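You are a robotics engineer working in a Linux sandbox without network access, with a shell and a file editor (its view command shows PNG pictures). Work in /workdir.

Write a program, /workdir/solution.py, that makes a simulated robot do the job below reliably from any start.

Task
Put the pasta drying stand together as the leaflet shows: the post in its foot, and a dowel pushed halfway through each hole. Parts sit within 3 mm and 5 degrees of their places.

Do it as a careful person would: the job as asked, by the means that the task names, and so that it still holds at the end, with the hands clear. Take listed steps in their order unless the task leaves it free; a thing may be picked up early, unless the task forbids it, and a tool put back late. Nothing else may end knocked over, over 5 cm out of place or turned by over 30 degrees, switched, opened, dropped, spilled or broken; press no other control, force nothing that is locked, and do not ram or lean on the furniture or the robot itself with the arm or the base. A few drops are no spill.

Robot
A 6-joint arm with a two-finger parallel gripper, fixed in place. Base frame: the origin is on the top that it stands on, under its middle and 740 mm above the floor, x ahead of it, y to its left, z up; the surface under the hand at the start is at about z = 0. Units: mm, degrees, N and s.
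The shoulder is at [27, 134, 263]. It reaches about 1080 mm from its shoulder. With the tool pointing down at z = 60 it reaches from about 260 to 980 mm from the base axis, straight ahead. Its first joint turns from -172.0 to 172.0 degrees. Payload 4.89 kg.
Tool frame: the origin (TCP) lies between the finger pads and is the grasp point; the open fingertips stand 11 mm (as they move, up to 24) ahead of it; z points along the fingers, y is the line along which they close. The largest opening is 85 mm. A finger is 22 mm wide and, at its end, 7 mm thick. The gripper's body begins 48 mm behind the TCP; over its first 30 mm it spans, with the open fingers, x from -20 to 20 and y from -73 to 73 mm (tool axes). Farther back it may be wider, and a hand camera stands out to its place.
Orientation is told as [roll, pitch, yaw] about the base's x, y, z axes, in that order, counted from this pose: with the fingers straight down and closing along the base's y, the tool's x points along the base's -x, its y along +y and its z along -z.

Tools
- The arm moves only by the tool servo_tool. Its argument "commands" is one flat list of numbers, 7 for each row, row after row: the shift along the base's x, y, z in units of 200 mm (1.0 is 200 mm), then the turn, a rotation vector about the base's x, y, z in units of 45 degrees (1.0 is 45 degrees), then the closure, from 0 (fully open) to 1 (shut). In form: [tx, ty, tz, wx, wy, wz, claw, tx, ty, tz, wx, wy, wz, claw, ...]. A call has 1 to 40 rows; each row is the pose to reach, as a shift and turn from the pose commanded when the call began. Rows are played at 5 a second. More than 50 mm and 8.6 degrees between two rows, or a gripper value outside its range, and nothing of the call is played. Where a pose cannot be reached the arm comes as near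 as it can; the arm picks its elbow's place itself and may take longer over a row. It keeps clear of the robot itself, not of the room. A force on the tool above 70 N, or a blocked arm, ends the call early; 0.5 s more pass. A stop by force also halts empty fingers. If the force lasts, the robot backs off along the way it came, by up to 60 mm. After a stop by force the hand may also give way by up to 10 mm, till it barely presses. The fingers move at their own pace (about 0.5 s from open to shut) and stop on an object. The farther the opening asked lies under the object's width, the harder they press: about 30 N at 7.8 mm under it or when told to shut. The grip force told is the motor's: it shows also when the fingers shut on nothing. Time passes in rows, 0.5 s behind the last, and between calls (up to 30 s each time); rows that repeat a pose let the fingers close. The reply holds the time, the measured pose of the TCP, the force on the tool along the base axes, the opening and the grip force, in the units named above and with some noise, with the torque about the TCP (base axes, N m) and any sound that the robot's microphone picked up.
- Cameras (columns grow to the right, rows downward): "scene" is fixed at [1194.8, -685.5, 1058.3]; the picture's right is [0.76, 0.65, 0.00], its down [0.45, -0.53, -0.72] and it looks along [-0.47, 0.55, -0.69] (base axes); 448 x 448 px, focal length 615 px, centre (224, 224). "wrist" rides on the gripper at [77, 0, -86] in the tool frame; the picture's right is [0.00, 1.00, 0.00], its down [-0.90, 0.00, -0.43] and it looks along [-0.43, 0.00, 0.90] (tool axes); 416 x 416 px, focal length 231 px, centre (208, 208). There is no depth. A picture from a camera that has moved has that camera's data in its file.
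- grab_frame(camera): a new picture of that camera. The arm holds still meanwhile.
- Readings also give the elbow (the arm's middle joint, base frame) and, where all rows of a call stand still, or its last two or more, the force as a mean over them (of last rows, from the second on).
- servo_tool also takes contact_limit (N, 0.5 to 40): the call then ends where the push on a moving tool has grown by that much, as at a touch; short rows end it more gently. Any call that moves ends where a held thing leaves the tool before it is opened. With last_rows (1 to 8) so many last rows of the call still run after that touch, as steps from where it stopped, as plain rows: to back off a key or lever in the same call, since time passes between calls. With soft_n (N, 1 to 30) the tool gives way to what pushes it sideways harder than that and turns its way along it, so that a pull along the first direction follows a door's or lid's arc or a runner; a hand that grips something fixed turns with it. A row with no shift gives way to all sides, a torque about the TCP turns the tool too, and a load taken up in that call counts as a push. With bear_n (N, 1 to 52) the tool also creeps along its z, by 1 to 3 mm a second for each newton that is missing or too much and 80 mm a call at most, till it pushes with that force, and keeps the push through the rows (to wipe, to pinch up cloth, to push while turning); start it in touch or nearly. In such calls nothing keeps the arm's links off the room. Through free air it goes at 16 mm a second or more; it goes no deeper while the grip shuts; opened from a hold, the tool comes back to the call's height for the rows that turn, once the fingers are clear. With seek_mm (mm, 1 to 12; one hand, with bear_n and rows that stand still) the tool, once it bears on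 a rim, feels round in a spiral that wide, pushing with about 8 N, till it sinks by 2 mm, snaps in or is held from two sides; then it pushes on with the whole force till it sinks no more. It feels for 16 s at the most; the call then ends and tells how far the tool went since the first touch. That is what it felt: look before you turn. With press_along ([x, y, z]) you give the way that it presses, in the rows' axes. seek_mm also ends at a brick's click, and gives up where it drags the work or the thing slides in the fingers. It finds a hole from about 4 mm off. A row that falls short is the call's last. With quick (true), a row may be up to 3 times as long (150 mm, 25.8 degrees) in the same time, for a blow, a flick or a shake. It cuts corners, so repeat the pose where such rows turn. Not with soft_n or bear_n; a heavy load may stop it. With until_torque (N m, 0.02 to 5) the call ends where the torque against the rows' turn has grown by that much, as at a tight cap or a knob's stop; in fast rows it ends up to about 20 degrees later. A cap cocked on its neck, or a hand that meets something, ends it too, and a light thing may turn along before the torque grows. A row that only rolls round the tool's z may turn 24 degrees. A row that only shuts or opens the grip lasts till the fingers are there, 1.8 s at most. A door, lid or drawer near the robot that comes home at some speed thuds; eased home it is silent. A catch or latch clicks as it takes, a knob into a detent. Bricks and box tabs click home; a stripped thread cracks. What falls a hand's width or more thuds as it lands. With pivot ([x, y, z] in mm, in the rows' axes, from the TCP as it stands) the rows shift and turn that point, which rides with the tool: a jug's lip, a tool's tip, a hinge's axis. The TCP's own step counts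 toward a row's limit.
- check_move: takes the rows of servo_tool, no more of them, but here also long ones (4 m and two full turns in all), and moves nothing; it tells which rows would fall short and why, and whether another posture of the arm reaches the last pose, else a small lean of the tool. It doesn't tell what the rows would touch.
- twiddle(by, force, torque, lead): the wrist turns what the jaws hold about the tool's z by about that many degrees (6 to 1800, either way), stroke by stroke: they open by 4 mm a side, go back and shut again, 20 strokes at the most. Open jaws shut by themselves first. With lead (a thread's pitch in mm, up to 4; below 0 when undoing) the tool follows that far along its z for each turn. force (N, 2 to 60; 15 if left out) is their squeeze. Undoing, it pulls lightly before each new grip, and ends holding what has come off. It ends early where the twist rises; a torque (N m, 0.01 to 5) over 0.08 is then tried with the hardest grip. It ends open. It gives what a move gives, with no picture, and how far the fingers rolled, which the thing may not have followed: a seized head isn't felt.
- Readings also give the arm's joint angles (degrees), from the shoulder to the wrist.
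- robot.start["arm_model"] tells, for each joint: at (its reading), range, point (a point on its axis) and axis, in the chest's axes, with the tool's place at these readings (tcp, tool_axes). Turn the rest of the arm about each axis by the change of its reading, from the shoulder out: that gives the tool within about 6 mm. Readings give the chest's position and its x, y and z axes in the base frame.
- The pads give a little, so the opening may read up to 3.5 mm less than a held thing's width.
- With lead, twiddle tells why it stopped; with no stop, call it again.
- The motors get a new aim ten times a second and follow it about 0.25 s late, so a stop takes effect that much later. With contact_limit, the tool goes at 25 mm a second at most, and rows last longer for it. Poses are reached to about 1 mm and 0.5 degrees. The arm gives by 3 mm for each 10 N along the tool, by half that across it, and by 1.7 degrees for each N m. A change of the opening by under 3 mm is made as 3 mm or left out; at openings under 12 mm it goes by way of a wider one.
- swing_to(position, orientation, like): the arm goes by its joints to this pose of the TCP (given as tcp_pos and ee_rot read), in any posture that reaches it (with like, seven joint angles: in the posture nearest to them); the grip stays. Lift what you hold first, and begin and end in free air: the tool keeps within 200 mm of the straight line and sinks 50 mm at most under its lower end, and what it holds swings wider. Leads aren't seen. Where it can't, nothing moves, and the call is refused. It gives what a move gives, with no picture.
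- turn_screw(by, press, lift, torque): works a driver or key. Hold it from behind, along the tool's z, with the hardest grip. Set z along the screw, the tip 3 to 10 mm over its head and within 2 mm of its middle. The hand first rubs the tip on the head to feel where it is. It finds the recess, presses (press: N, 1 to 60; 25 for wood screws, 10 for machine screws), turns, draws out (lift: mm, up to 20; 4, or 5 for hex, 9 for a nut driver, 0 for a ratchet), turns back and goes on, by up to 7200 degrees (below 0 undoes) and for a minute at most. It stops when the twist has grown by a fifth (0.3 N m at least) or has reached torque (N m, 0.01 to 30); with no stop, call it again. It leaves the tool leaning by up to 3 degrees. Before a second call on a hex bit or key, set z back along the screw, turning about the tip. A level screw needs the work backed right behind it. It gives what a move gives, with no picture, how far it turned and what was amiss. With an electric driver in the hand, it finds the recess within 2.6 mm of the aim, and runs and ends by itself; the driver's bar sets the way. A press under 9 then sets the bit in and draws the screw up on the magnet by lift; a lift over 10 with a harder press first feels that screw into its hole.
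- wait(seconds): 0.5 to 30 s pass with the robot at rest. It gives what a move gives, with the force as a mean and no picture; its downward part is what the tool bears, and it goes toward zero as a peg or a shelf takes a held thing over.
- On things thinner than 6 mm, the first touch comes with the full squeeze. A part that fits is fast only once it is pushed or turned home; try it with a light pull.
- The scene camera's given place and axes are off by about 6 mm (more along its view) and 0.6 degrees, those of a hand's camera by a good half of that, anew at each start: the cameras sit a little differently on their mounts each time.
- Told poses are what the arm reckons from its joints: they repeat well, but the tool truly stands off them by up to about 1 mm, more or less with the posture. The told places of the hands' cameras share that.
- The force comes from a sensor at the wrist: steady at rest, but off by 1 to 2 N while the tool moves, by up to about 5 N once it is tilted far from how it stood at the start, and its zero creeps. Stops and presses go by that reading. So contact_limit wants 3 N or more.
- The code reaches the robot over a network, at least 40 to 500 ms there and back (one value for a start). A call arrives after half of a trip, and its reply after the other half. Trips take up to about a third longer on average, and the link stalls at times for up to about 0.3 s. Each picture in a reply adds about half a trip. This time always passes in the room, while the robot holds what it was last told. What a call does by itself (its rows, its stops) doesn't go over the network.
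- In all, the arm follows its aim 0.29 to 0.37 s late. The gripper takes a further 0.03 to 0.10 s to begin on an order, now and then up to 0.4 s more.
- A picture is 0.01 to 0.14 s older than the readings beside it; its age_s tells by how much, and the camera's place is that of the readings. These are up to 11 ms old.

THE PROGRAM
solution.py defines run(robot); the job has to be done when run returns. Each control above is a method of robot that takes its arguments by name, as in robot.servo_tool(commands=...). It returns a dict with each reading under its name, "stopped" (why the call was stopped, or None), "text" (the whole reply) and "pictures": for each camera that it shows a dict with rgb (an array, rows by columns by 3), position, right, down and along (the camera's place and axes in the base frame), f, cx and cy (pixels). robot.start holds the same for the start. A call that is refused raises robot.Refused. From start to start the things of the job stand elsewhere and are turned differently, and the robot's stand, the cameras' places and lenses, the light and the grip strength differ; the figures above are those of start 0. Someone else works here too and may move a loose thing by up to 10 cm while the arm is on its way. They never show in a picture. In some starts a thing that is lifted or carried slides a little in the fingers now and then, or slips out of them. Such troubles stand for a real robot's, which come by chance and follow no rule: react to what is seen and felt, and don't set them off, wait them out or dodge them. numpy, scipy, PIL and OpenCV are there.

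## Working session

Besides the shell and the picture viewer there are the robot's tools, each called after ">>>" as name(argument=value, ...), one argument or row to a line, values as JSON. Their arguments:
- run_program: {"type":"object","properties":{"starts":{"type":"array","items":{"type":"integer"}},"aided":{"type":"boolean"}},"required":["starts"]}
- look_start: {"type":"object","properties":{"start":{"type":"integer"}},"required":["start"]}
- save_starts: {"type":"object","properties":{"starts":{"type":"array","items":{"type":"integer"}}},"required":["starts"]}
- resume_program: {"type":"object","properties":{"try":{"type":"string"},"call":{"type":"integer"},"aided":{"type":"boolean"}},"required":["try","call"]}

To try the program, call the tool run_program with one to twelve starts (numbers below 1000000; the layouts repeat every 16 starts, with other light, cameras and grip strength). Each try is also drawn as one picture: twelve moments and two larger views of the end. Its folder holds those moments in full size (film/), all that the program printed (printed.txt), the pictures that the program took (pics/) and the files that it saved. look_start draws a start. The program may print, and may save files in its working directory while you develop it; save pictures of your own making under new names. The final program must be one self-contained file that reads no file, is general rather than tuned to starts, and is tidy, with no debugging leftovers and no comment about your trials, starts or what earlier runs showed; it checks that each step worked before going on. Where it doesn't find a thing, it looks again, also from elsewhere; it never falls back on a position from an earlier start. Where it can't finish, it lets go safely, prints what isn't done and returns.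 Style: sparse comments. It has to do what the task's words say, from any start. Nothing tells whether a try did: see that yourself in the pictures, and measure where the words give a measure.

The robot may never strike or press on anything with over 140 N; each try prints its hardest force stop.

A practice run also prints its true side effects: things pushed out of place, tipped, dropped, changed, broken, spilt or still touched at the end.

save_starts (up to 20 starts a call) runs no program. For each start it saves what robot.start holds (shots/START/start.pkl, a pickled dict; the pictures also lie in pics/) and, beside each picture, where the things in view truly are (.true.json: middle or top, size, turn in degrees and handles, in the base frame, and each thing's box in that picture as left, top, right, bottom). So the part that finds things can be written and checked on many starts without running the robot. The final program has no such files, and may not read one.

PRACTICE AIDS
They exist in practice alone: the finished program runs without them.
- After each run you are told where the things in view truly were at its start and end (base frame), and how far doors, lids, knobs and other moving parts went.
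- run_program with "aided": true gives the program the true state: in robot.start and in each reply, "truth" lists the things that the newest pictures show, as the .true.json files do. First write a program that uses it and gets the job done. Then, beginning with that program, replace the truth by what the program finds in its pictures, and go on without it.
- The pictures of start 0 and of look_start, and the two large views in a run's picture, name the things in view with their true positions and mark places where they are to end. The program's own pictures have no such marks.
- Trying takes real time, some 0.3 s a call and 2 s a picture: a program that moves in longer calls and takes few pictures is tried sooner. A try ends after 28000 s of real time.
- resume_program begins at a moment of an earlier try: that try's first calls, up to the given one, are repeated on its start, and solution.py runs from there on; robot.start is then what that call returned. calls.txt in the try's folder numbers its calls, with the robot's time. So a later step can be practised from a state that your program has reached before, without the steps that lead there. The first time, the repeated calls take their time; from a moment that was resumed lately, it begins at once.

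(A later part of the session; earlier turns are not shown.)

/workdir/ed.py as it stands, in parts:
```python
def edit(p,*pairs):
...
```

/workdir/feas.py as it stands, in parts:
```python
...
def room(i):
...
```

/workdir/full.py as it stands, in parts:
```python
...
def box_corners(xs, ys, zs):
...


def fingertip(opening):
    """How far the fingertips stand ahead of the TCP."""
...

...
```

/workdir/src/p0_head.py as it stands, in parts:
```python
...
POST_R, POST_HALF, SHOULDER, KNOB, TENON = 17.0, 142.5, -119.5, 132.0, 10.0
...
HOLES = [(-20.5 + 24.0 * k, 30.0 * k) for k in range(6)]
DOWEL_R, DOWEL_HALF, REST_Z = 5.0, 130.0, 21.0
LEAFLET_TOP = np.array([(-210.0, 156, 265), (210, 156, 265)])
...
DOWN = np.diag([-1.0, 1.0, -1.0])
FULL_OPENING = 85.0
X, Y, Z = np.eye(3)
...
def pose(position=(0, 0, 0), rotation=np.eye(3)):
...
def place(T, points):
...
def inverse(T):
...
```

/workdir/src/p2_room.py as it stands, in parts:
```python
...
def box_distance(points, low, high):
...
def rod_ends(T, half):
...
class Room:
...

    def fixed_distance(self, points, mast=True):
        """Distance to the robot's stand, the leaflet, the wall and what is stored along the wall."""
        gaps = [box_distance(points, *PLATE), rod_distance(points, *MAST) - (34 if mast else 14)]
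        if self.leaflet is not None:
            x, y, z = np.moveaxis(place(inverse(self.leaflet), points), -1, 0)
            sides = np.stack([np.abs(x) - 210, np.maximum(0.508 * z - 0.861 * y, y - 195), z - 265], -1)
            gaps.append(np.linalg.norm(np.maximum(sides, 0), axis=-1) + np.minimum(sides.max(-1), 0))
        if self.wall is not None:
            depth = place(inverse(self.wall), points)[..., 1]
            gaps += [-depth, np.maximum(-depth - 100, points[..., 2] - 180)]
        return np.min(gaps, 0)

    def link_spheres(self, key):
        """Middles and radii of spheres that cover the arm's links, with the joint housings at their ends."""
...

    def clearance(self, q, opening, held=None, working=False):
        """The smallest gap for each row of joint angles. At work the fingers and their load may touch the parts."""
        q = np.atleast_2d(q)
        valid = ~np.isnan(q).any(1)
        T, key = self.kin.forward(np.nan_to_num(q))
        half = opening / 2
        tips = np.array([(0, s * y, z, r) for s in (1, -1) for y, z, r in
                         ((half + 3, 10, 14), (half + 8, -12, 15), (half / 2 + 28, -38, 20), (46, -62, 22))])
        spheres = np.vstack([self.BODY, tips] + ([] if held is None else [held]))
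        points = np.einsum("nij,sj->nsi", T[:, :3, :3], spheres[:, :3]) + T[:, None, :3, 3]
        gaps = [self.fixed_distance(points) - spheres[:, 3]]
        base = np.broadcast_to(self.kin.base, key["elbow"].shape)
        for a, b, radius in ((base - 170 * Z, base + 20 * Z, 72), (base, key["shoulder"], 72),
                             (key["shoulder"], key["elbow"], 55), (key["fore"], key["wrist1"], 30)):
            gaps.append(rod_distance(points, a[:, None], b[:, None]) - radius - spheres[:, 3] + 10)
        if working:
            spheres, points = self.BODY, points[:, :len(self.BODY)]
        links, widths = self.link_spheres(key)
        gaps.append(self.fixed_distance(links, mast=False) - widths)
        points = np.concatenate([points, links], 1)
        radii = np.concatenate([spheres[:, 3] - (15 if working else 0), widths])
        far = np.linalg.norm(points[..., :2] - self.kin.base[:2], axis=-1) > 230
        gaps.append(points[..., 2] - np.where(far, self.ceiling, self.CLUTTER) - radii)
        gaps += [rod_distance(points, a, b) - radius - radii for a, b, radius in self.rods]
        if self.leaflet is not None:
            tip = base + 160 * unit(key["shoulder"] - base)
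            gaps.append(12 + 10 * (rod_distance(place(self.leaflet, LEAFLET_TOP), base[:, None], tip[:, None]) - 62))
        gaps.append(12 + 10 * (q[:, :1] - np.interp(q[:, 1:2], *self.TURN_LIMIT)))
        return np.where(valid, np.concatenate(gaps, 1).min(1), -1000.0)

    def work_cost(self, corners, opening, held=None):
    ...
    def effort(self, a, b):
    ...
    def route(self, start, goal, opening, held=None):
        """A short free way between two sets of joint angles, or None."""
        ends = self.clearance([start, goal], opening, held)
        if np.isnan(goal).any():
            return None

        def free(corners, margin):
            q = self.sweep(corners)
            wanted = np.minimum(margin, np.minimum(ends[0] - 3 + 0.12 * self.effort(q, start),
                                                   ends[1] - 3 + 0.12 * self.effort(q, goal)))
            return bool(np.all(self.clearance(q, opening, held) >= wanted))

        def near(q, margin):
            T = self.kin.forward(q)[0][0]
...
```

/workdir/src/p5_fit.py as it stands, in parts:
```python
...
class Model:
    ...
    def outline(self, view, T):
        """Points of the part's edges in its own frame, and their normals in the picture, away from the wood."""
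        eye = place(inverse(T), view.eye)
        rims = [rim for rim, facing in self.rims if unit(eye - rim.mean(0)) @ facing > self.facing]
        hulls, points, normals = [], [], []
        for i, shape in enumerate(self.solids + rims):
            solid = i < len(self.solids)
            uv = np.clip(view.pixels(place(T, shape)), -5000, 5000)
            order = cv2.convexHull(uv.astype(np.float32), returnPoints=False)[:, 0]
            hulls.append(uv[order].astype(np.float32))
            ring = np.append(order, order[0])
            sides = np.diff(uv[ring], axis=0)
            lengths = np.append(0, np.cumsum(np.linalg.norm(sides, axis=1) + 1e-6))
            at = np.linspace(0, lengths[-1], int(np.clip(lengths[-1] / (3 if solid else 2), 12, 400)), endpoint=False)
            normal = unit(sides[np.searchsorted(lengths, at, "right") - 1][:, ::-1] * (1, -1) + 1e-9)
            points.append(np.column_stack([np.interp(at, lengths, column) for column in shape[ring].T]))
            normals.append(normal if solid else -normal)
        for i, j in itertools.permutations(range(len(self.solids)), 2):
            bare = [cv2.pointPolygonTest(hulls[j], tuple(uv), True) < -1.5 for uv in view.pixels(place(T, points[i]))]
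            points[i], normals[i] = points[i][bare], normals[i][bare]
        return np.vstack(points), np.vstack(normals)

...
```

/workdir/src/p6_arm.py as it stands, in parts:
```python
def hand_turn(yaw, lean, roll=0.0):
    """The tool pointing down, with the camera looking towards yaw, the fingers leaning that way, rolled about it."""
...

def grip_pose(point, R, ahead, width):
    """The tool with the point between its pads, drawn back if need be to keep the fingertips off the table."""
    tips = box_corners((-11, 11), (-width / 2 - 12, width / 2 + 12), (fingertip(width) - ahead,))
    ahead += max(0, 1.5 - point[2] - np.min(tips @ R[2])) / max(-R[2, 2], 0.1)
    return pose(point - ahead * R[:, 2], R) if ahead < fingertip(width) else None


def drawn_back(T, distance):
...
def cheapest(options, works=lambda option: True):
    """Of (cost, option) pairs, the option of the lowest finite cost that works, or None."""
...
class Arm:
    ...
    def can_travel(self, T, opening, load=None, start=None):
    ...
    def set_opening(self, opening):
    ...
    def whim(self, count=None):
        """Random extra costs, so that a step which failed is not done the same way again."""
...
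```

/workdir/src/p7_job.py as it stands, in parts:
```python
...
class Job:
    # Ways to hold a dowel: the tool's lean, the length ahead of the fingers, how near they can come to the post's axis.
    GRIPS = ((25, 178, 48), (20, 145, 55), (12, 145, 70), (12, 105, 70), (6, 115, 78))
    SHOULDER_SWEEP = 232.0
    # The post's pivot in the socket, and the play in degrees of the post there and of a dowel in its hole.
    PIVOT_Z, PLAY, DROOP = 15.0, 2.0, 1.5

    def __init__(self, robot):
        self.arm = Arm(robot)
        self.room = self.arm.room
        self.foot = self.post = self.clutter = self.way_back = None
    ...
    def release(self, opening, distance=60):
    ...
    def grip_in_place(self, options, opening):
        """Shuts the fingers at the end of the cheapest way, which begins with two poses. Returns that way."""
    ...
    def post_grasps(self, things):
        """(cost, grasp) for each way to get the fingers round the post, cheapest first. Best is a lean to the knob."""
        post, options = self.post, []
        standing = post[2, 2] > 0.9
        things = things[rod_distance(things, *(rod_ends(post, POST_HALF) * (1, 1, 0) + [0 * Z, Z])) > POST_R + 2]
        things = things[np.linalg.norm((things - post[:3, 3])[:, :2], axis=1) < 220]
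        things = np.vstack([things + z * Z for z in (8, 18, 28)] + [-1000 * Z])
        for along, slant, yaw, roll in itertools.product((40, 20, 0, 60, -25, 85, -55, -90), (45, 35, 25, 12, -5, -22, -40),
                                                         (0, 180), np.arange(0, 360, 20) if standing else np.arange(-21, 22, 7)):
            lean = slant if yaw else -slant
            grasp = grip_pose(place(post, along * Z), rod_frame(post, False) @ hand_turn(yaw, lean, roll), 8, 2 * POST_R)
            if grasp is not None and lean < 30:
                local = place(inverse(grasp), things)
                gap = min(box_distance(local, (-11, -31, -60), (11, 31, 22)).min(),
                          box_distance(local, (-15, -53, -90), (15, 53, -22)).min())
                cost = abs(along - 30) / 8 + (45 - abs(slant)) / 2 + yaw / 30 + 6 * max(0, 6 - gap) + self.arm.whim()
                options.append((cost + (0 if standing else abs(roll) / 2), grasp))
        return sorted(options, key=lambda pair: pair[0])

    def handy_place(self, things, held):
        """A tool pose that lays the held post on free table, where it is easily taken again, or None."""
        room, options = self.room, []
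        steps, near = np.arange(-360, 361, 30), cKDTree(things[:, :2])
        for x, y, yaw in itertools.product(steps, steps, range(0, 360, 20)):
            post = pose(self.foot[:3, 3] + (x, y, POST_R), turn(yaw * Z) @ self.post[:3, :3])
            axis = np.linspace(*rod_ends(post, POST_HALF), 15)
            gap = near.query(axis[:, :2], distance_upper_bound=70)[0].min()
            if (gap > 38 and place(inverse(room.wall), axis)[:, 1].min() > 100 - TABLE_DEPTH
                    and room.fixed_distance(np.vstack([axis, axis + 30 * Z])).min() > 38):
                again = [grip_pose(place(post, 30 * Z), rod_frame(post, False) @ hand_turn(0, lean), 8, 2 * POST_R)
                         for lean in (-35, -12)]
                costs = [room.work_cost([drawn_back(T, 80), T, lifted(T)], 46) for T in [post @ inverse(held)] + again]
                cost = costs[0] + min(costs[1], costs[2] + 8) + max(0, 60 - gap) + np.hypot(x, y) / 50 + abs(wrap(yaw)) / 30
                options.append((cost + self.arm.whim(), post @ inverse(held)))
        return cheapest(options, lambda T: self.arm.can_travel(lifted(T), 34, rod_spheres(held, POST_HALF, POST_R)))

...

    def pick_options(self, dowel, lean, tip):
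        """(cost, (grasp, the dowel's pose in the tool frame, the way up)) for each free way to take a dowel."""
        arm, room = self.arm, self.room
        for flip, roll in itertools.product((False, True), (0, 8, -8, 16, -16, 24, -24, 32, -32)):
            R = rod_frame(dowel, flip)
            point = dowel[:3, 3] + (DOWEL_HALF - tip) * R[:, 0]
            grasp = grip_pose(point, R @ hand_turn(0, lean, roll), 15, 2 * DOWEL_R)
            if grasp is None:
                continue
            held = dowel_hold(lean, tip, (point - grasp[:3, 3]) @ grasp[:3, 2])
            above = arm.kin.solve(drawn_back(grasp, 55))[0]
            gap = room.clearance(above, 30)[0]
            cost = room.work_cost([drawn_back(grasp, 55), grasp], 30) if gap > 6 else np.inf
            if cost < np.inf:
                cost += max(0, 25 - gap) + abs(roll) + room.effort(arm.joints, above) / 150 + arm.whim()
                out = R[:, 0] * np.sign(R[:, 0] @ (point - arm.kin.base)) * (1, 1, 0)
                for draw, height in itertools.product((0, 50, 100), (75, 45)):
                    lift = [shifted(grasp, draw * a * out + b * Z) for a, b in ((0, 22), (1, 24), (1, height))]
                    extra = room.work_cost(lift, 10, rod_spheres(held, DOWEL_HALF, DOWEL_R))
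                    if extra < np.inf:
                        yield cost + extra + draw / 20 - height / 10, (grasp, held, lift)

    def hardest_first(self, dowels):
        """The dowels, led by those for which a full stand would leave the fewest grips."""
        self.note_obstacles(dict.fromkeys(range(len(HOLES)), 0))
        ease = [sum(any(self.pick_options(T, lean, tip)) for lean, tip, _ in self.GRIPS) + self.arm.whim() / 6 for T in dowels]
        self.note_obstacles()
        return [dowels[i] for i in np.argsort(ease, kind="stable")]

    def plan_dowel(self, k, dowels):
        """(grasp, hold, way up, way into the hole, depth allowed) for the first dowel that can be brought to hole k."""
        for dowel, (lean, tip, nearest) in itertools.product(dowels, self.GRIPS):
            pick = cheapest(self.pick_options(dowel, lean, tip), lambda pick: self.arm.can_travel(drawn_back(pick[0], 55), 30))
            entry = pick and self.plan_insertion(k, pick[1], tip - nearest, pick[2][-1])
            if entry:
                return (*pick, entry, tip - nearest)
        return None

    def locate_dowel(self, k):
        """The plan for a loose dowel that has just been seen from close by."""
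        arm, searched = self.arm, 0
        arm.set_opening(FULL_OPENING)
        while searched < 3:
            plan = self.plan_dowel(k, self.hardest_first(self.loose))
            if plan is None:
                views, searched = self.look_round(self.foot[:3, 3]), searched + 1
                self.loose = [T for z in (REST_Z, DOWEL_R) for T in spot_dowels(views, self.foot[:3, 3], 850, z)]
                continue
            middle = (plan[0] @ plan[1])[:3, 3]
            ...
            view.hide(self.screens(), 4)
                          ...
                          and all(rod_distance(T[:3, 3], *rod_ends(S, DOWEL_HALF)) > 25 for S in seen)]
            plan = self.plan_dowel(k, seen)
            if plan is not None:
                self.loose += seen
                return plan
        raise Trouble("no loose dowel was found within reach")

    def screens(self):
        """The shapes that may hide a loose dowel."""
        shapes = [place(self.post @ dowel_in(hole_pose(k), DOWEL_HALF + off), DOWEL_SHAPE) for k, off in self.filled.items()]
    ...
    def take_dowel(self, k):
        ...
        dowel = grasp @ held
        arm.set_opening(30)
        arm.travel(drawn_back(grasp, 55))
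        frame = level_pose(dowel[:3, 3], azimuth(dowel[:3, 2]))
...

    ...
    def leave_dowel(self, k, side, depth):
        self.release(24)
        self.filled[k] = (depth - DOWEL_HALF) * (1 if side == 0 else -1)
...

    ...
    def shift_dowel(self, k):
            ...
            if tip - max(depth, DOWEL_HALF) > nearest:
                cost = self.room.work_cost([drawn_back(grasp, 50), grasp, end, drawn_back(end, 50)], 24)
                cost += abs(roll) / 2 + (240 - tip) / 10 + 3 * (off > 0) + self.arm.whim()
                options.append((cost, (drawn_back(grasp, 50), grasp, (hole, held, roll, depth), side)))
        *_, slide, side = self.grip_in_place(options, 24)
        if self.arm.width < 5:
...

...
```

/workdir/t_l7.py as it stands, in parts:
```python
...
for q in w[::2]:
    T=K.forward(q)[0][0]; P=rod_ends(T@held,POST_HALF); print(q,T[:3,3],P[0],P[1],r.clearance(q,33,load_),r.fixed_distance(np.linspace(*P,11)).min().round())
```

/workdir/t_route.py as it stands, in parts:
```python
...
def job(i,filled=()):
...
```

View /workdir/view/a.png

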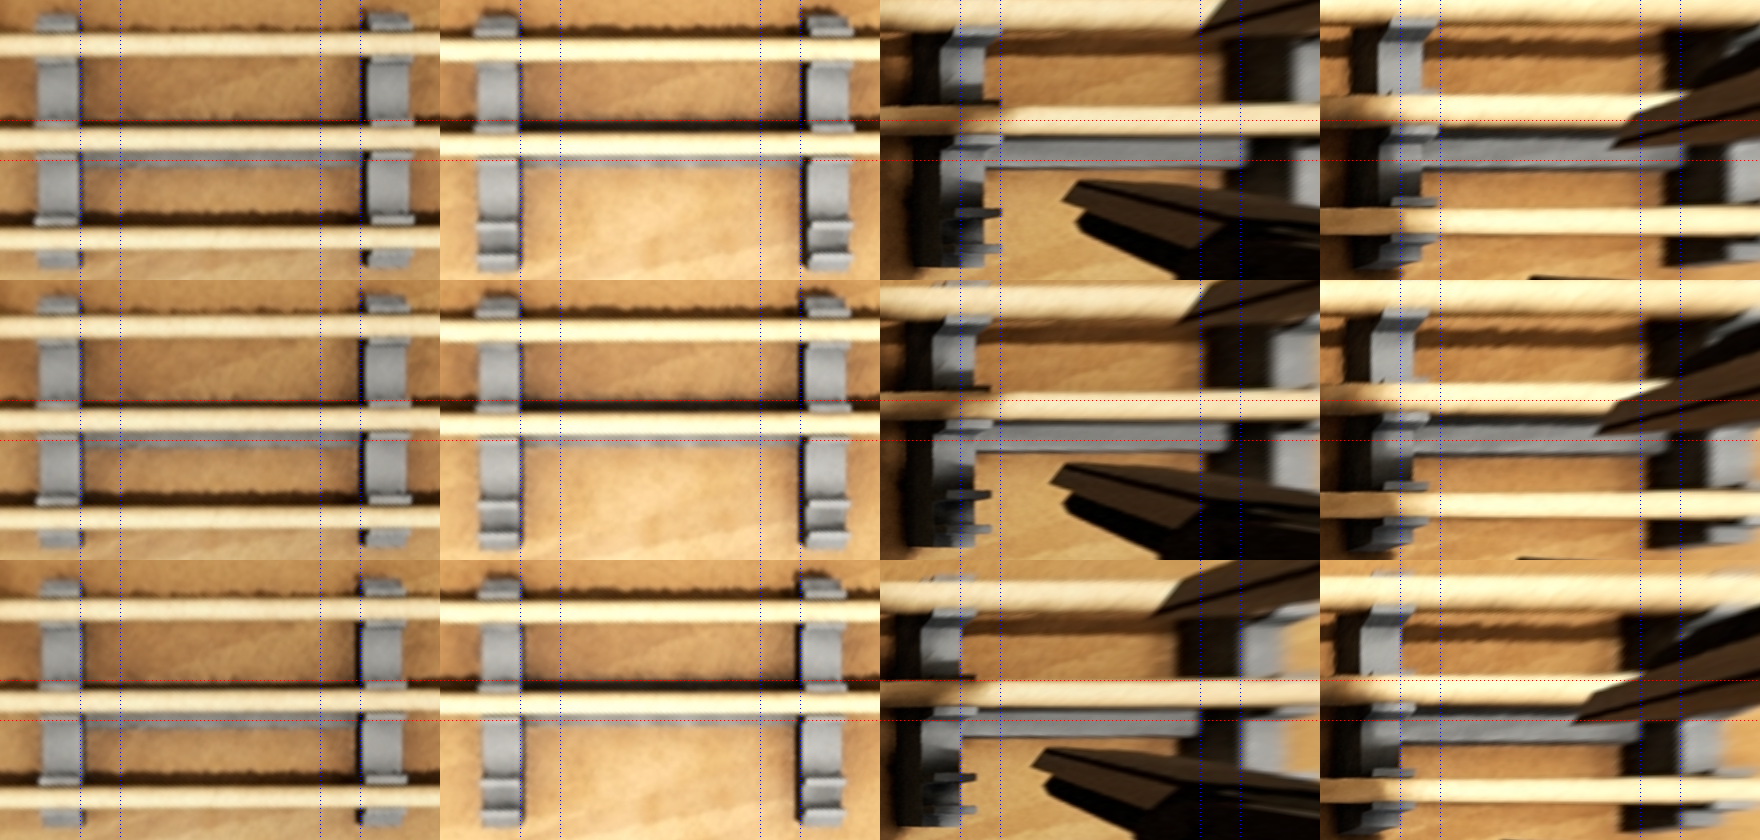

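```bash
cd /workdir; python - <<'E'
from ed import edit
edit('src/p2_room.py',
('''    def fixed_distance(self, points, mast=True):
        """Distance to the robot's stand, the leaflet, the wall and what is stored along the wall."""''',
'''    def fixed_distances(self, points, mast=True):
        """Distances to the robot's stand, the leaflet, the wall and what is stored along the wall."""'''),
('''        return np.min(gaps, 0)

    def link''','''        return np.array(gaps)

    def link'''),
('''    def clearance(self, q, opening, held=None, working=False):
        """The smallest gap for each row of joint angles. At work the fingers and their load may touch the parts."""''',
'''    def gaps(self, q, opening, held=None, working=False):
        """The gap to each obstacle, for each row of joint angles. At work the fingers and their load may touch the parts."""'''),
("gaps = [self.fixed_distance(points) - spheres[:, 3]]","gaps = list(self.fixed_distances(points) - spheres[:, 3])"),
("gaps.append(self.fixed_distance(links, mast=False) - widths)","gaps += list(self.fixed_distances(links, mast=False) - widths)"),
('''        return np.where(valid, np.concatenate(gaps, 1).min(1), -1000.0)
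''','''        return np.where(valid[:, None], np.column_stack([gap.min(1) for gap in gaps]), -1000.0)

    def clearance(self, q, opening, held=None, working=False):
        return self.gaps(q, opening, held, working).min(1)
'''),
('''        """A short free way between two sets of joint angles, or None."""
        ends = self.clearance([start, goal], opening, held)
        if np.isnan(goal).any():
            return None
''','''        """A short free way between two sets of joint angles, or None. It draws away from what is near its ends."""
        if np.isnan(goal).any():
            return None
        ends = list(zip((start, goal), self.gaps([start, goal], opening, held)))
'''),
('''            wanted = np.minimum(margin, np.minimum(ends[0] - 3 + 0.12 * self.effort(q, start),
                                                   ends[1] - 3 + 0.12 * self.effort(q, goal)))
            return bool(np.all(self.clearance(q, opening, held) >= wanted))
''','''            wanted = np.min([gaps - 3 + 0.12 * self.effort(q, end)[:, None] for end, gaps in ends], 0)
            return bool(np.all(self.gaps(q, opening, held) >= np.minimum(margin, wanted)))
'''))
edit('src/p6_arm.py',
('''def grip_pose(point, R, ahead, width):
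    """The tool with the point between its pads, drawn back if need be to keep the fingertips off the table."""
    tips = box_corners((-11, 11), (-width / 2 - 12, width / 2 + 12), (fingertip(width) - ahead,))
    ahead += max(0, 1.5 - point[2] - np.min(tips @ R[2])) / max(-R[2, 2], 0.1)
    return pose(point - ahead * R[:, 2], R) if ahead < fingertip(width) else None
''','''def grip_pose(point, R, ahead, opening, floor=1.5):
    """The tool with the point between its pads, drawn back if need be to keep the fingertips above the floor."""
    tips = box_corners((-11, 11), (-opening / 2 - 7, opening / 2 + 7), (fingertip(opening) - ahead,))
    ahead += max(0, floor - point[2] - np.min(tips @ R[2])) / max(-R[2, 2], 0.1)
    return pose(point - ahead * R[:, 2], R) if ahead < fingertip(opening) else None


def finger_gap(grasp, opening, points):
    """How near the fingers and their links come to the points."""
    local, half = place(inverse(grasp), np.vstack([points, -1000 * Z])), opening / 2
    return min(box_distance(local, (-11, -half - 8, -60), (11, half + 8, 22)).min(),
               box_distance(local, (-15, -half - 30, -90), (15, half + 30, -22)).min())
'''))
edit('src/p5_fit.py',("True) < -1.5 for uv","True) < 0 for uv"))
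edit('src/p7_job.py',
("GRIPS = ((25, 178, 48), (20, 145, 55), (12, 145, 70), (12, 105, 70), (6, 115, 78))",
 "GRIPS = ((25, 178, 48), (20, 145, 55), (12, 105, 70))\n    EASY_ROLLS, STEEP_ROLLS = (0, 8, -8, 16, -16), (24, -24, 32, -32, 40, -40)"),
("things = np.vstack([things + z * Z for z in (8, 18, 28)] + [-1000 * Z])","things = np.vstack([things + z * Z for z in (8, 18, 28)])"),
("hand_turn(yaw, lean, roll), 8, 2 * POST_R)","hand_turn(yaw, lean, roll), 8, 46)"),
('''                local = place(inverse(grasp), things)
                gap = min(box_distance(local, (-11, -31, -60), (11, 31, 22)).min(),
                          box_distance(local, (-15, -53, -90), (15, 53, -22)).min())
                cost = abs(along - 30) / 8 + (45 - abs(slant)) / 2 + yaw / 30 + 6 * max(0, 6 - gap) + self.arm.whim()
                options.append((cost + (0 if standing else abs(roll) / 2), grasp))
''','''                cost = abs(along - 20) / 8 + max(0, abs(along) - 50) / 3 + (45 - abs(slant)) / 2 + yaw / 30
                cost += 6 * max(0, 6 - finger_gap(grasp, 46, things)) + (0 if standing else abs(roll) / 2)
                options.append((cost + self.arm.whim(), grasp))
'''),
("room.fixed_distance(np.vstack","room.fixed_distances(np.vstack"),
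("hand_turn(0, lean), 8, 2 * POST_R)\n","hand_turn(0, lean), 8, 46)\n"),
('''    def pick_options(self, dowel, lean, tip):''','''    def pick_options(self, dowel, lean, tip, rolls):'''),
('''        for flip, roll in itertools.product((False, True), (0, 8, -8, 16, -16, 24, -24, 32, -32)):''',
'''        others = [np.linspace(*rod_ends(T, DOWEL_HALF), 40) for T in self.loose if np.linalg.norm((T - dowel)[:3, 3]) > 15]
        for flip, roll in itertools.product((False, True), rolls):'''),
('''            grasp = grip_pose(point, R @ hand_turn(0, lean, roll), 15, 2 * DOWEL_R)
            if grasp is None:
                continue
''','''            floor = REST_SPINE if point[2] > 15 and abs(roll) < 30 else 1.5
            grasp = grip_pose(point, R @ hand_turn(0, lean, roll), 15, NARROW, floor)
            if grasp is None or finger_gap(grasp, NARROW, np.reshape(others, (-1, 3))) < DOWEL_R + 2:
                continue
'''),
("gap = room.clearance(above, 30)[0]","gap = room.clearance(above, NARROW)[0]"),
("grasp], 30) if gap","grasp], NARROW) if gap"),
('''        ease = [sum(any(self.pick_options(T, lean, tip)) for lean, tip, _ in self.GRIPS) + self.arm.whim() / 6 for T in dowels]
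''','''        ease = [sum(any(self.pick_options(T, lean, tip, self.EASY_ROLLS)) for lean, tip, _ in self.GRIPS)
                + self.arm.whim() / 6 for T in dowels]
'''),
('''        for dowel, (lean, tip, nearest) in itertools.product(dowels, self.GRIPS):
            pick = cheapest(self.pick_options(dowel, lean, tip), lambda pick: self.arm.can_travel(drawn_back(pick[0], 55), 30))
''','''        ways = [(*grip, self.EASY_ROLLS) for grip in self.GRIPS] + [(*grip, self.STEEP_ROLLS) for grip in self.GRIPS[:0:-1]]
        for dowel, (lean, tip, nearest, rolls) in itertools.product(dowels, ways):
            pick = cheapest(self.pick_options(dowel, lean, tip, rolls),
                            lambda pick: self.arm.can_travel(drawn_back(pick[0], 55), NARROW))
'''),
('''            plan = self.plan_dowel(k, seen)
            if plan is not None:
                self.loose += seen
                return plan
''','''            self.loose += seen
            plan = self.plan_dowel(k, seen)
            if plan is not None:
                return plan
            searched += 0.5
'''),
("        arm.set_opening(30)\n","        arm.set_opening(NARROW)\n"),
("self.release(24)","self.release(NARROW)"),
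("drawn_back(end, 50)], 24)","drawn_back(end, 50)], NARROW)"),
("self.grip_in_place(options, 24)","self.grip_in_place(options, NARROW)"),
)
edit('src/p0_head.py',("FULL_OPENING = 85.0","FULL_OPENING, NARROW = 85.0, 24.0"),
("DOWEL_R, DOWEL_HALF, REST_Z = 5.0, 130.0, 21.0","DOWEL_R, DOWEL_HALF, REST_Z, REST_SPINE = 5.0, 130.0, 21.0, 6.5"))
E
./build.sh; sed -i 's/fixed_distance(/fixed_distances(/' t_l7.py; python t_l7.py | cut -c1-170; cat > t_six2.py <<'E'
from t_route import *
import sys
for i in map(int,sys.argv[1:]):
  for n in (0,5):
    J=job(i,range(max(n,0))); r=J.room; arm=J.arm
    print('L',i,n,[[len(list(J.pick_options(d,l,t,J.EASY_ROLLS))) for l,t,_ in J.GRIPS]+[round(min([c for c,_ in J.pick_options(d,l,t,J.STEEP_ROLLS)]+[99])) for l,t,_ in J.GRIPS[:0:-1]] for d in J.loose])
E
python t_six2.py 2 8 9 4 11 6
```

```text
post [ 448.18 -201.73   17.63] [ 0.72 -0.69 -0.01] [[ 345.64 -102.78   18.63]
 [ 550.71 -300.68   16.64]]
aside [853.24 -11.92  17.67] [ 0.91 -0.41 -0.01]
[-39.33  16.57 151.23 189.37  98.35   1.66] [ -5.13  44.78  89.3  152.93 103.32  15.45] [-60.68  35.62]
[-39.33  16.57 151.23 189.37  98.35   1.66] [ 420.62 -167.63  101.29] [339.01 -90.78  90.83] [ 544.09 -288.68   88.84] [-60.68] -44.0
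[-36.61  14.07 151.27 186.39  99.29   4.27] [ 423.12 -151.44  109.04] [341.53 -74.54  98.82] [ 546.54 -272.5    96.2 ] [-44.5] -28.0
[-33.89  11.58 151.3  183.41 100.22   6.88] [ 424.58 -135.15  116.77] [343.   -58.21 106.72] [ 547.96 -256.23  103.69] [-28.23] -11.0
[-31.17   9.08 151.34 180.43 101.15   9.48] [ 424.98 -118.84  124.49] [343.42 -41.89 114.51] [ 548.34 -239.93  111.29] [-11.93] 5.0
[-28.45   6.58 151.37 177.45 102.08  12.09] [ 424.33 -102.6   132.17] [342.77 -25.65 122.17] [ 547.7  -223.69  119.  ] [4.31] 21.0
[-25.74   4.08 151.41 174.46 103.01  14.7 ] [422.64 -86.5  139.8 ] [341.06  -9.58 129.68] [ 546.03 -207.58  126.8 ] [20.42] 37.0
[-23.02   1.58 151.45 171.48 103.94  17.3 ] [419.91 -70.63 147.36] [338.32   6.25 137.03] [ 543.35 -191.7   134.69] [36.3] 53.0
[-20.62   1.48 149.66 169.34 104.39  18.55] [430.98 -60.63 153.13] [347.92  14.64 142.68] [ 556.75 -179.29  140.66] [48.71] 66.0
[-18.55   3.77 146.05 168.04 104.34  18.43] [456.61 -54.92 156.8 ] [370.73  17.11 146.38] [ 586.84 -168.67  144.29] [47.99] 65.0
[-16.47   6.07 142.44 166.74 104.29  18.31] [482.15 -47.37 159.97] [393.56  21.31 149.58] [ 616.64 -156.04  147.42] [54.41] 71.0
[-14.4    8.36 138.82 165.44 104.25  18.19] [507.45 -38.   162.64] [416.29  27.24 152.27] [ 646.01 -141.43  150.05] [68.33] 85.0
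[-12.33  10.65 135.21 164.14 104.2   18.07] [532.39 -26.8  164.82] [438.79  34.89 154.47] [ 674.81 -124.84  152.19] [83.69] 101.0
[-10.25  12.95 131.6  162.84 104.16  17.95] [556.83 -13.8  166.49] [460.94  44.26 156.17] [ 702.91 -106.3   153.82] [86.75] 117.0
[ -8.18  15.24 127.99 161.54 104.11  17.83] [580.65   0.98 167.67] [482.6   55.32 157.37] [730.16 -85.85 154.96] [86.75] 136.0
[ -6.1   17.54 124.38 160.24 104.07  17.71] [603.72  17.5  168.36] [503.65  68.05 158.08] [756.45 -63.53 155.61] [86.75] 155.0
[ -4.03  19.83 120.76 158.95 104.02  17.59] [625.91  35.72 168.56] [523.98  82.39 158.31] [781.64 -39.39 155.78] [86.75] 176.0
[ -3.14  22.56 116.98 157.94 103.95  17.4 ] [649.84  43.49 165.89] [547.03  88.2  155.66] [806.97 -28.62 153.09] [86.75] 184.0
[ -3.42  25.74 113.03 157.22 103.86  17.12] [675.79  39.39 159.86] [572.98  84.1  149.63] [832.92 -32.72 147.05] [86.75] 177.0
[ -3.7   28.91 109.07 156.51 103.77  16.84] [701.1   35.08 152.71] [598.29  79.79 142.48] [858.24 -37.03 139.89] [86.75] 170.0
[ -3.99  32.09 105.12 155.79 103.68  16.56] [725.71  30.57 144.47] [622.9   75.28 134.24] [882.84 -41.54 131.65] [78.65] 162.0
[ -4.27  35.26 101.16 155.08 103.59  16.29] [749.55  25.86 135.18] [646.73  70.58 124.95] [906.68 -46.25 122.37] [69.37] 153.0
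[ -4.56  38.43  97.21 154.36 103.5   16.01] [772.55  20.99 124.88] [669.74  65.7  114.65] [929.68 -51.12 112.07] [59.07] 144.0
[ -4.84  41.61  93.26 153.65 103.41  15.73] [794.67  15.96 113.61] [691.86  60.67 103.38] [951.8  -56.15 100.8 ] [47.8] 134.0
[ -5.13  44.78  89.3  152.93 103.32  15.45] [815.84  10.79 101.42] [713.02  55.5   91.18] [972.97 -61.31  88.62] [35.62] 123.0
L 2 0 [[0, 0, 0, 75, 99], [0, 0, 2, 29, 99], [0, 0, 12, 26, 38], [18, 18, 42, 25, 26], [8, 10, 20, 40, 40], [4, 10, 16, 55, 99]]
L 2 5 [[0, 0, 0, 99, 99], [0, 0, 2, 35, 99], [0, 0, 12, 36, 99], [10, 14, 42, 25, 26], [0, 6, 20, 40, 40], [0, 2, 12, 55, 99]]
L 8 0 [[0, 0, 0, 36, 52], [0, 0, 4, 34, 99], [0, 0, 10, 29, 99], [18, 18, 30, 34, 35], [4, 2, 4, 47, 45], [2, 2, 2, 75, 45]]
L 8 5 [[0, 0, 0, 36, 99], [0, 0, 4, 34, 99], [0, 0, 6, 29, 99], [6, 14, 30, 34, 35], [2, 0, 4, 47, 45], [0, 0, 2, 75, 52]]
L 9 0 [[0, 0, 12, 51, 99], [0, 0, 18, 40, 99], [0, 0, 28, 28, 30], [24, 24, 36, 23, 25], [18, 22, 12, 24, 25], [16, 12, 0, 99, 38]]
L 9 5 [[0, 0, 12, 99, 99], [0, 0, 12, 40, 99], [0, 0, 10, 37, 30], [18, 24, 36, 23, 25], [8, 20, 12, 24, 25], [1, 8, 0, 99, 38]]
L 4 0 [[0, 0, 6, 29, 99], [0, 0, 20, 24, 99], [0, 0, 30, 99, 99], [18, 18, 30, 25, 26], [18, 18, 18, 26, 26], [0, 6, 2, 51, 43]]
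L 4 5 [[0, 0, 6, 99, 99], [0, 0, 8, 99, 99], [0, 0, 8, 99, 99], [12, 16, 30, 25, 26], [8, 14, 18, 26, 26], [0, 2, 2, 51, 43]]
L 11 0 [[0, 4, 22, 27, 99], [0, 0, 26, 27, 99], [0, 0, 26, 99, 99], [30, 34, 48, 25, 26], [16, 24, 36, 25, 26], [18, 18, 24, 25, 25]]
L 11 5 [[0, 4, 22, 27, 99], [0, 0, 20, 27, 99], [0, 0, 20, 99, 99], [30, 34, 48, 25, 26], [16, 24, 36, 25, 26], [12, 16, 24, 25, 25]]
L 6 0 [[6, 12, 24, 26, 26], [18, 18, 28, 26, 26], [24, 24, 24, 26, 26], [0, 4, 8, 41, 42], [2, 6, 6, 64, 43], [14, 12, 12, 99, 99]]
L 6 5 [[0, 0, 20, 26, 99], [0, 0, 20, 26, 53], [0, 6, 20, 26, 26], [0, 0, 2, 44, 99], [0, 0, 0, 99, 99], [0, 2, 8, 99, 99]]
```

```bash
cd /workdir && ls && wc -l src/*.py && cat dev.py && cat build.sh
```

```text
__pycache__
build.sh
collect.py
dbg.py
dev.py
ed.py
feas.py
full.py
lay.py
lib0.py
logs.py
m004.pkl
m1.npy
m1.py
m2.npy
m2.py
mont.py
offs.py
ov.py
pics
pushes.py
runs
s1.txt
s2.txt
shots
showlog.py
sim.py
solution.py
src
start0
stub.py
t_14.py
t_a.py
t_b.py
t_c.py
t_cl.py
t_coarse.py
t_col.py
t_d.py
t_dist.py
t_ends.py
t_fd.py
t_fd2.py
t_fe.py
t_feat.py
t_fit.py
t_hd.py
t_held.py
t_l7.py
t_post.py
t_route.py
t_show.py
t_six.py
t_six2.py
t_six3.py
t_so.py
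t_spine.py
t_sv.py
t_wall.py
t_x.py
truthlib.py
view
vis0.py
   93 src/p0_head.py
   57 src/p1_kin.py
  145 src/p2_room.py
  142 src/p3_view.py
  134 src/p4_find.py
  236 src/p5_fit.py
  144 src/p6_arm.py
  692 src/p7_job.py
 1643 total
import sys,time,pickle,functools,inspect; sys.path.insert(0,'/workdir')
import full as F
from full import *
import dbg
np.set_printoptions(precision=1,suppress=True,linewidth=220)
OUT=open('out.txt','w'); S=dict(n=0,depth=0,truth=None,t0=time.time(),log=[],fits=[])
def log(*a): print('  '*S['depth']+' '.join(str(x) for x in a),file=OUT,flush=True)
NAMES={id(getattr(F,n)):n for n in 'POST BARE_POST SEATED_POST DISC FOOT DOWEL HELD_DOWEL LEAFLET'.split()}
TN=dict(POST='drilled post',BARE_POST='drilled post',SEATED_POST='drilled post',DISC='round foot',FOOT='round foot',DOWEL='dowel',HELD_DOWEL='dowel',LEAFLET='leaflet')
def hook(robot):
    for name in ('servo_tool','grab_frame','wait'):
        def w(f=getattr(robot,name),name=name,**k):
            r=f(**k); S['n']+=1
            if name=='grab_frame':
                S['truth']=r.get('truth'); r['pictures'][k['camera']]['n']=S['n']; r['pictures'][k['camera']]['truth']=r.get('truth')
            elif r['stopped'] or 'out of reach' in r['text'] or 'sound' in r['text'] or 'hear' in r['text']: log('#%d'%S['n'],'STOP',r['stopped'],[l for l in r['text'].split('\n') if l.split(':')[0] not in('time_s','ee_rot','ft_torque','grasp_force','elbow','chest position','chest axes',"joints allow a turn about the tool's z of")])
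            elif S.get('verbose') and name=='servo_tool': log('#%d'%S['n'],np.array(r['tcp_pos']),'F',np.array(r.get('mean force',r['ft_force'])),'w',r['grip_width'],'T',r['ft_torque'])
            return r
        setattr(robot,name,w)
    vi=View.__init__
    def init(self,picture,mount,tool=None,opening=None):
        vi(self,picture,mount,tool,opening); self.n=picture.get('n',0); self.truth=picture.get('truth'); S['log'].append((self.n,picture,mount,tool,opening))
    View.__init__=init
    f0=F.fit
    def fit(model,views,T,frame,spread,reaches=(5,3,2)):
        R,s=f0(model,views,T,frame,spread,reaches); n=NAMES[id(model)]
        st=[f.function for f in inspect.stack(0)[1:4]]
        S['fits'].append((n,[v.n for v in views],T,frame,spread,reaches,R,s,st))
        if not any(x.startswith('find_') for x in st): log('fit',n,[v.n for v in views],'share %.2f'%s,'moved',(inverse(frame)@R@inverse(T)@frame)[:3,3],turn_between(T,R)@frame[:3,:3],cmp(n,R,views[-1].truth))
        return R,s
    F.fit=fit
    def cmp(n,R,truth):
        c=[t for t in truth or [] if t['name']==TN[n]]
        if not c or R is None: return ''
        p=place(R,{'LEAFLET':(0,96,133),'DISC':(0,0,14),'FOOT':(0,0,14)}.get(n,(0,0,0)))
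        t=min(c,key=lambda t:np.linalg.norm(p-t['centre']))
        return 'ERR %s yaw %.1f/%.1f true %s tilt %.1f true %s'%(p-t['centre'],azimuth(R[:3,0]),azimuth(R[:3,2]),t['yaw'],np.degrees(np.arccos(np.clip(R[2,2],-1,1))),t['tilt'])
    for fn,n in (('find_post','POST'),('find_leaflet','LEAFLET'),('find_dowels','DOWEL')):
        def w(views,*a,f=getattr(F,fn),fn=fn,n=n):
            r=f(views,*a); vs=views if isinstance(views,list) else [views]
            tr=[t for v in vs for t in v.truth or []]
            log(fn,[v.n for v in vs],'none' if r is None else ' | '.join(str(x[:3,3])+cmp(n,x,tr)[:24] for x in (r if isinstance(r,list) else [r]))); return r
        setattr(F,fn,w)
    for name,f in list(vars(Job).items()):
        if inspect.isfunction(f) and name not in('__init__','note_obstacles','hole_frame','aim_pose','locate_foot','seat_for','tilt','pick_options','hardest_first','screens','droop','post_grasps','plan_insertion','persist','do','look_down'):
            def w(self,*a,f=f,name=name,**k):
                log('>',name,[x for x in a if isinstance(x,(int,float,tuple))],'#%d'%S['n'],'%.0fs'%(time.time()-S['t0'])); S['depth']+=1
                v=S.get('verbose'); S['verbose']=v or name in('push','lower_post','take','make_room','grip_in_place')
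                try:
                    r=f(self,*a,**k)
                    if name=='plan_dowel' and r: log('=',(r[0]@r[1])[:3,3],r[3:],'draw',(r[2][1]-r[2][0])[:3,3])
                    if name=='plan_post': log('=',place(inverse(self.post),r[0][:3,3]),'z',r[0][:3,2]@self.post[:3,:3],r[0][:3,2],'aside',r[1] is not None)
                    if name in('measure_dowel','push','lower_post','calibrate'): log('=',r if name in('push','lower_post') else {k:round(float(x),1) for k,x in self.filled.items()})
                    return r
                except Trouble as e: log('!!',e); raise
                finally: S['depth']-=1; S['verbose']=v
            setattr(Job,name,w)
class Abort(Exception): pass
def run(robot,budget=3):
    hook(robot)
    lg=Job.let_go; S['lg']=0
    def let_go(self):
        S['lg']+=1
        if S['lg']>budget: raise Abort()
        lg(self)
    Job.let_go=let_go
    try: F.run(robot)
    except Abort: print('ABORTED')
    finally:
        pickle.dump(dict(log=S['log'],fits=S['fits']),open('log.pkl','wb')); print('real time %.0f s, cpu %.0f s'%(time.time()-S['t0'],time.process_time()))
#!/bin/sh
cd /workdir; cat src/p*.py > full.py
```

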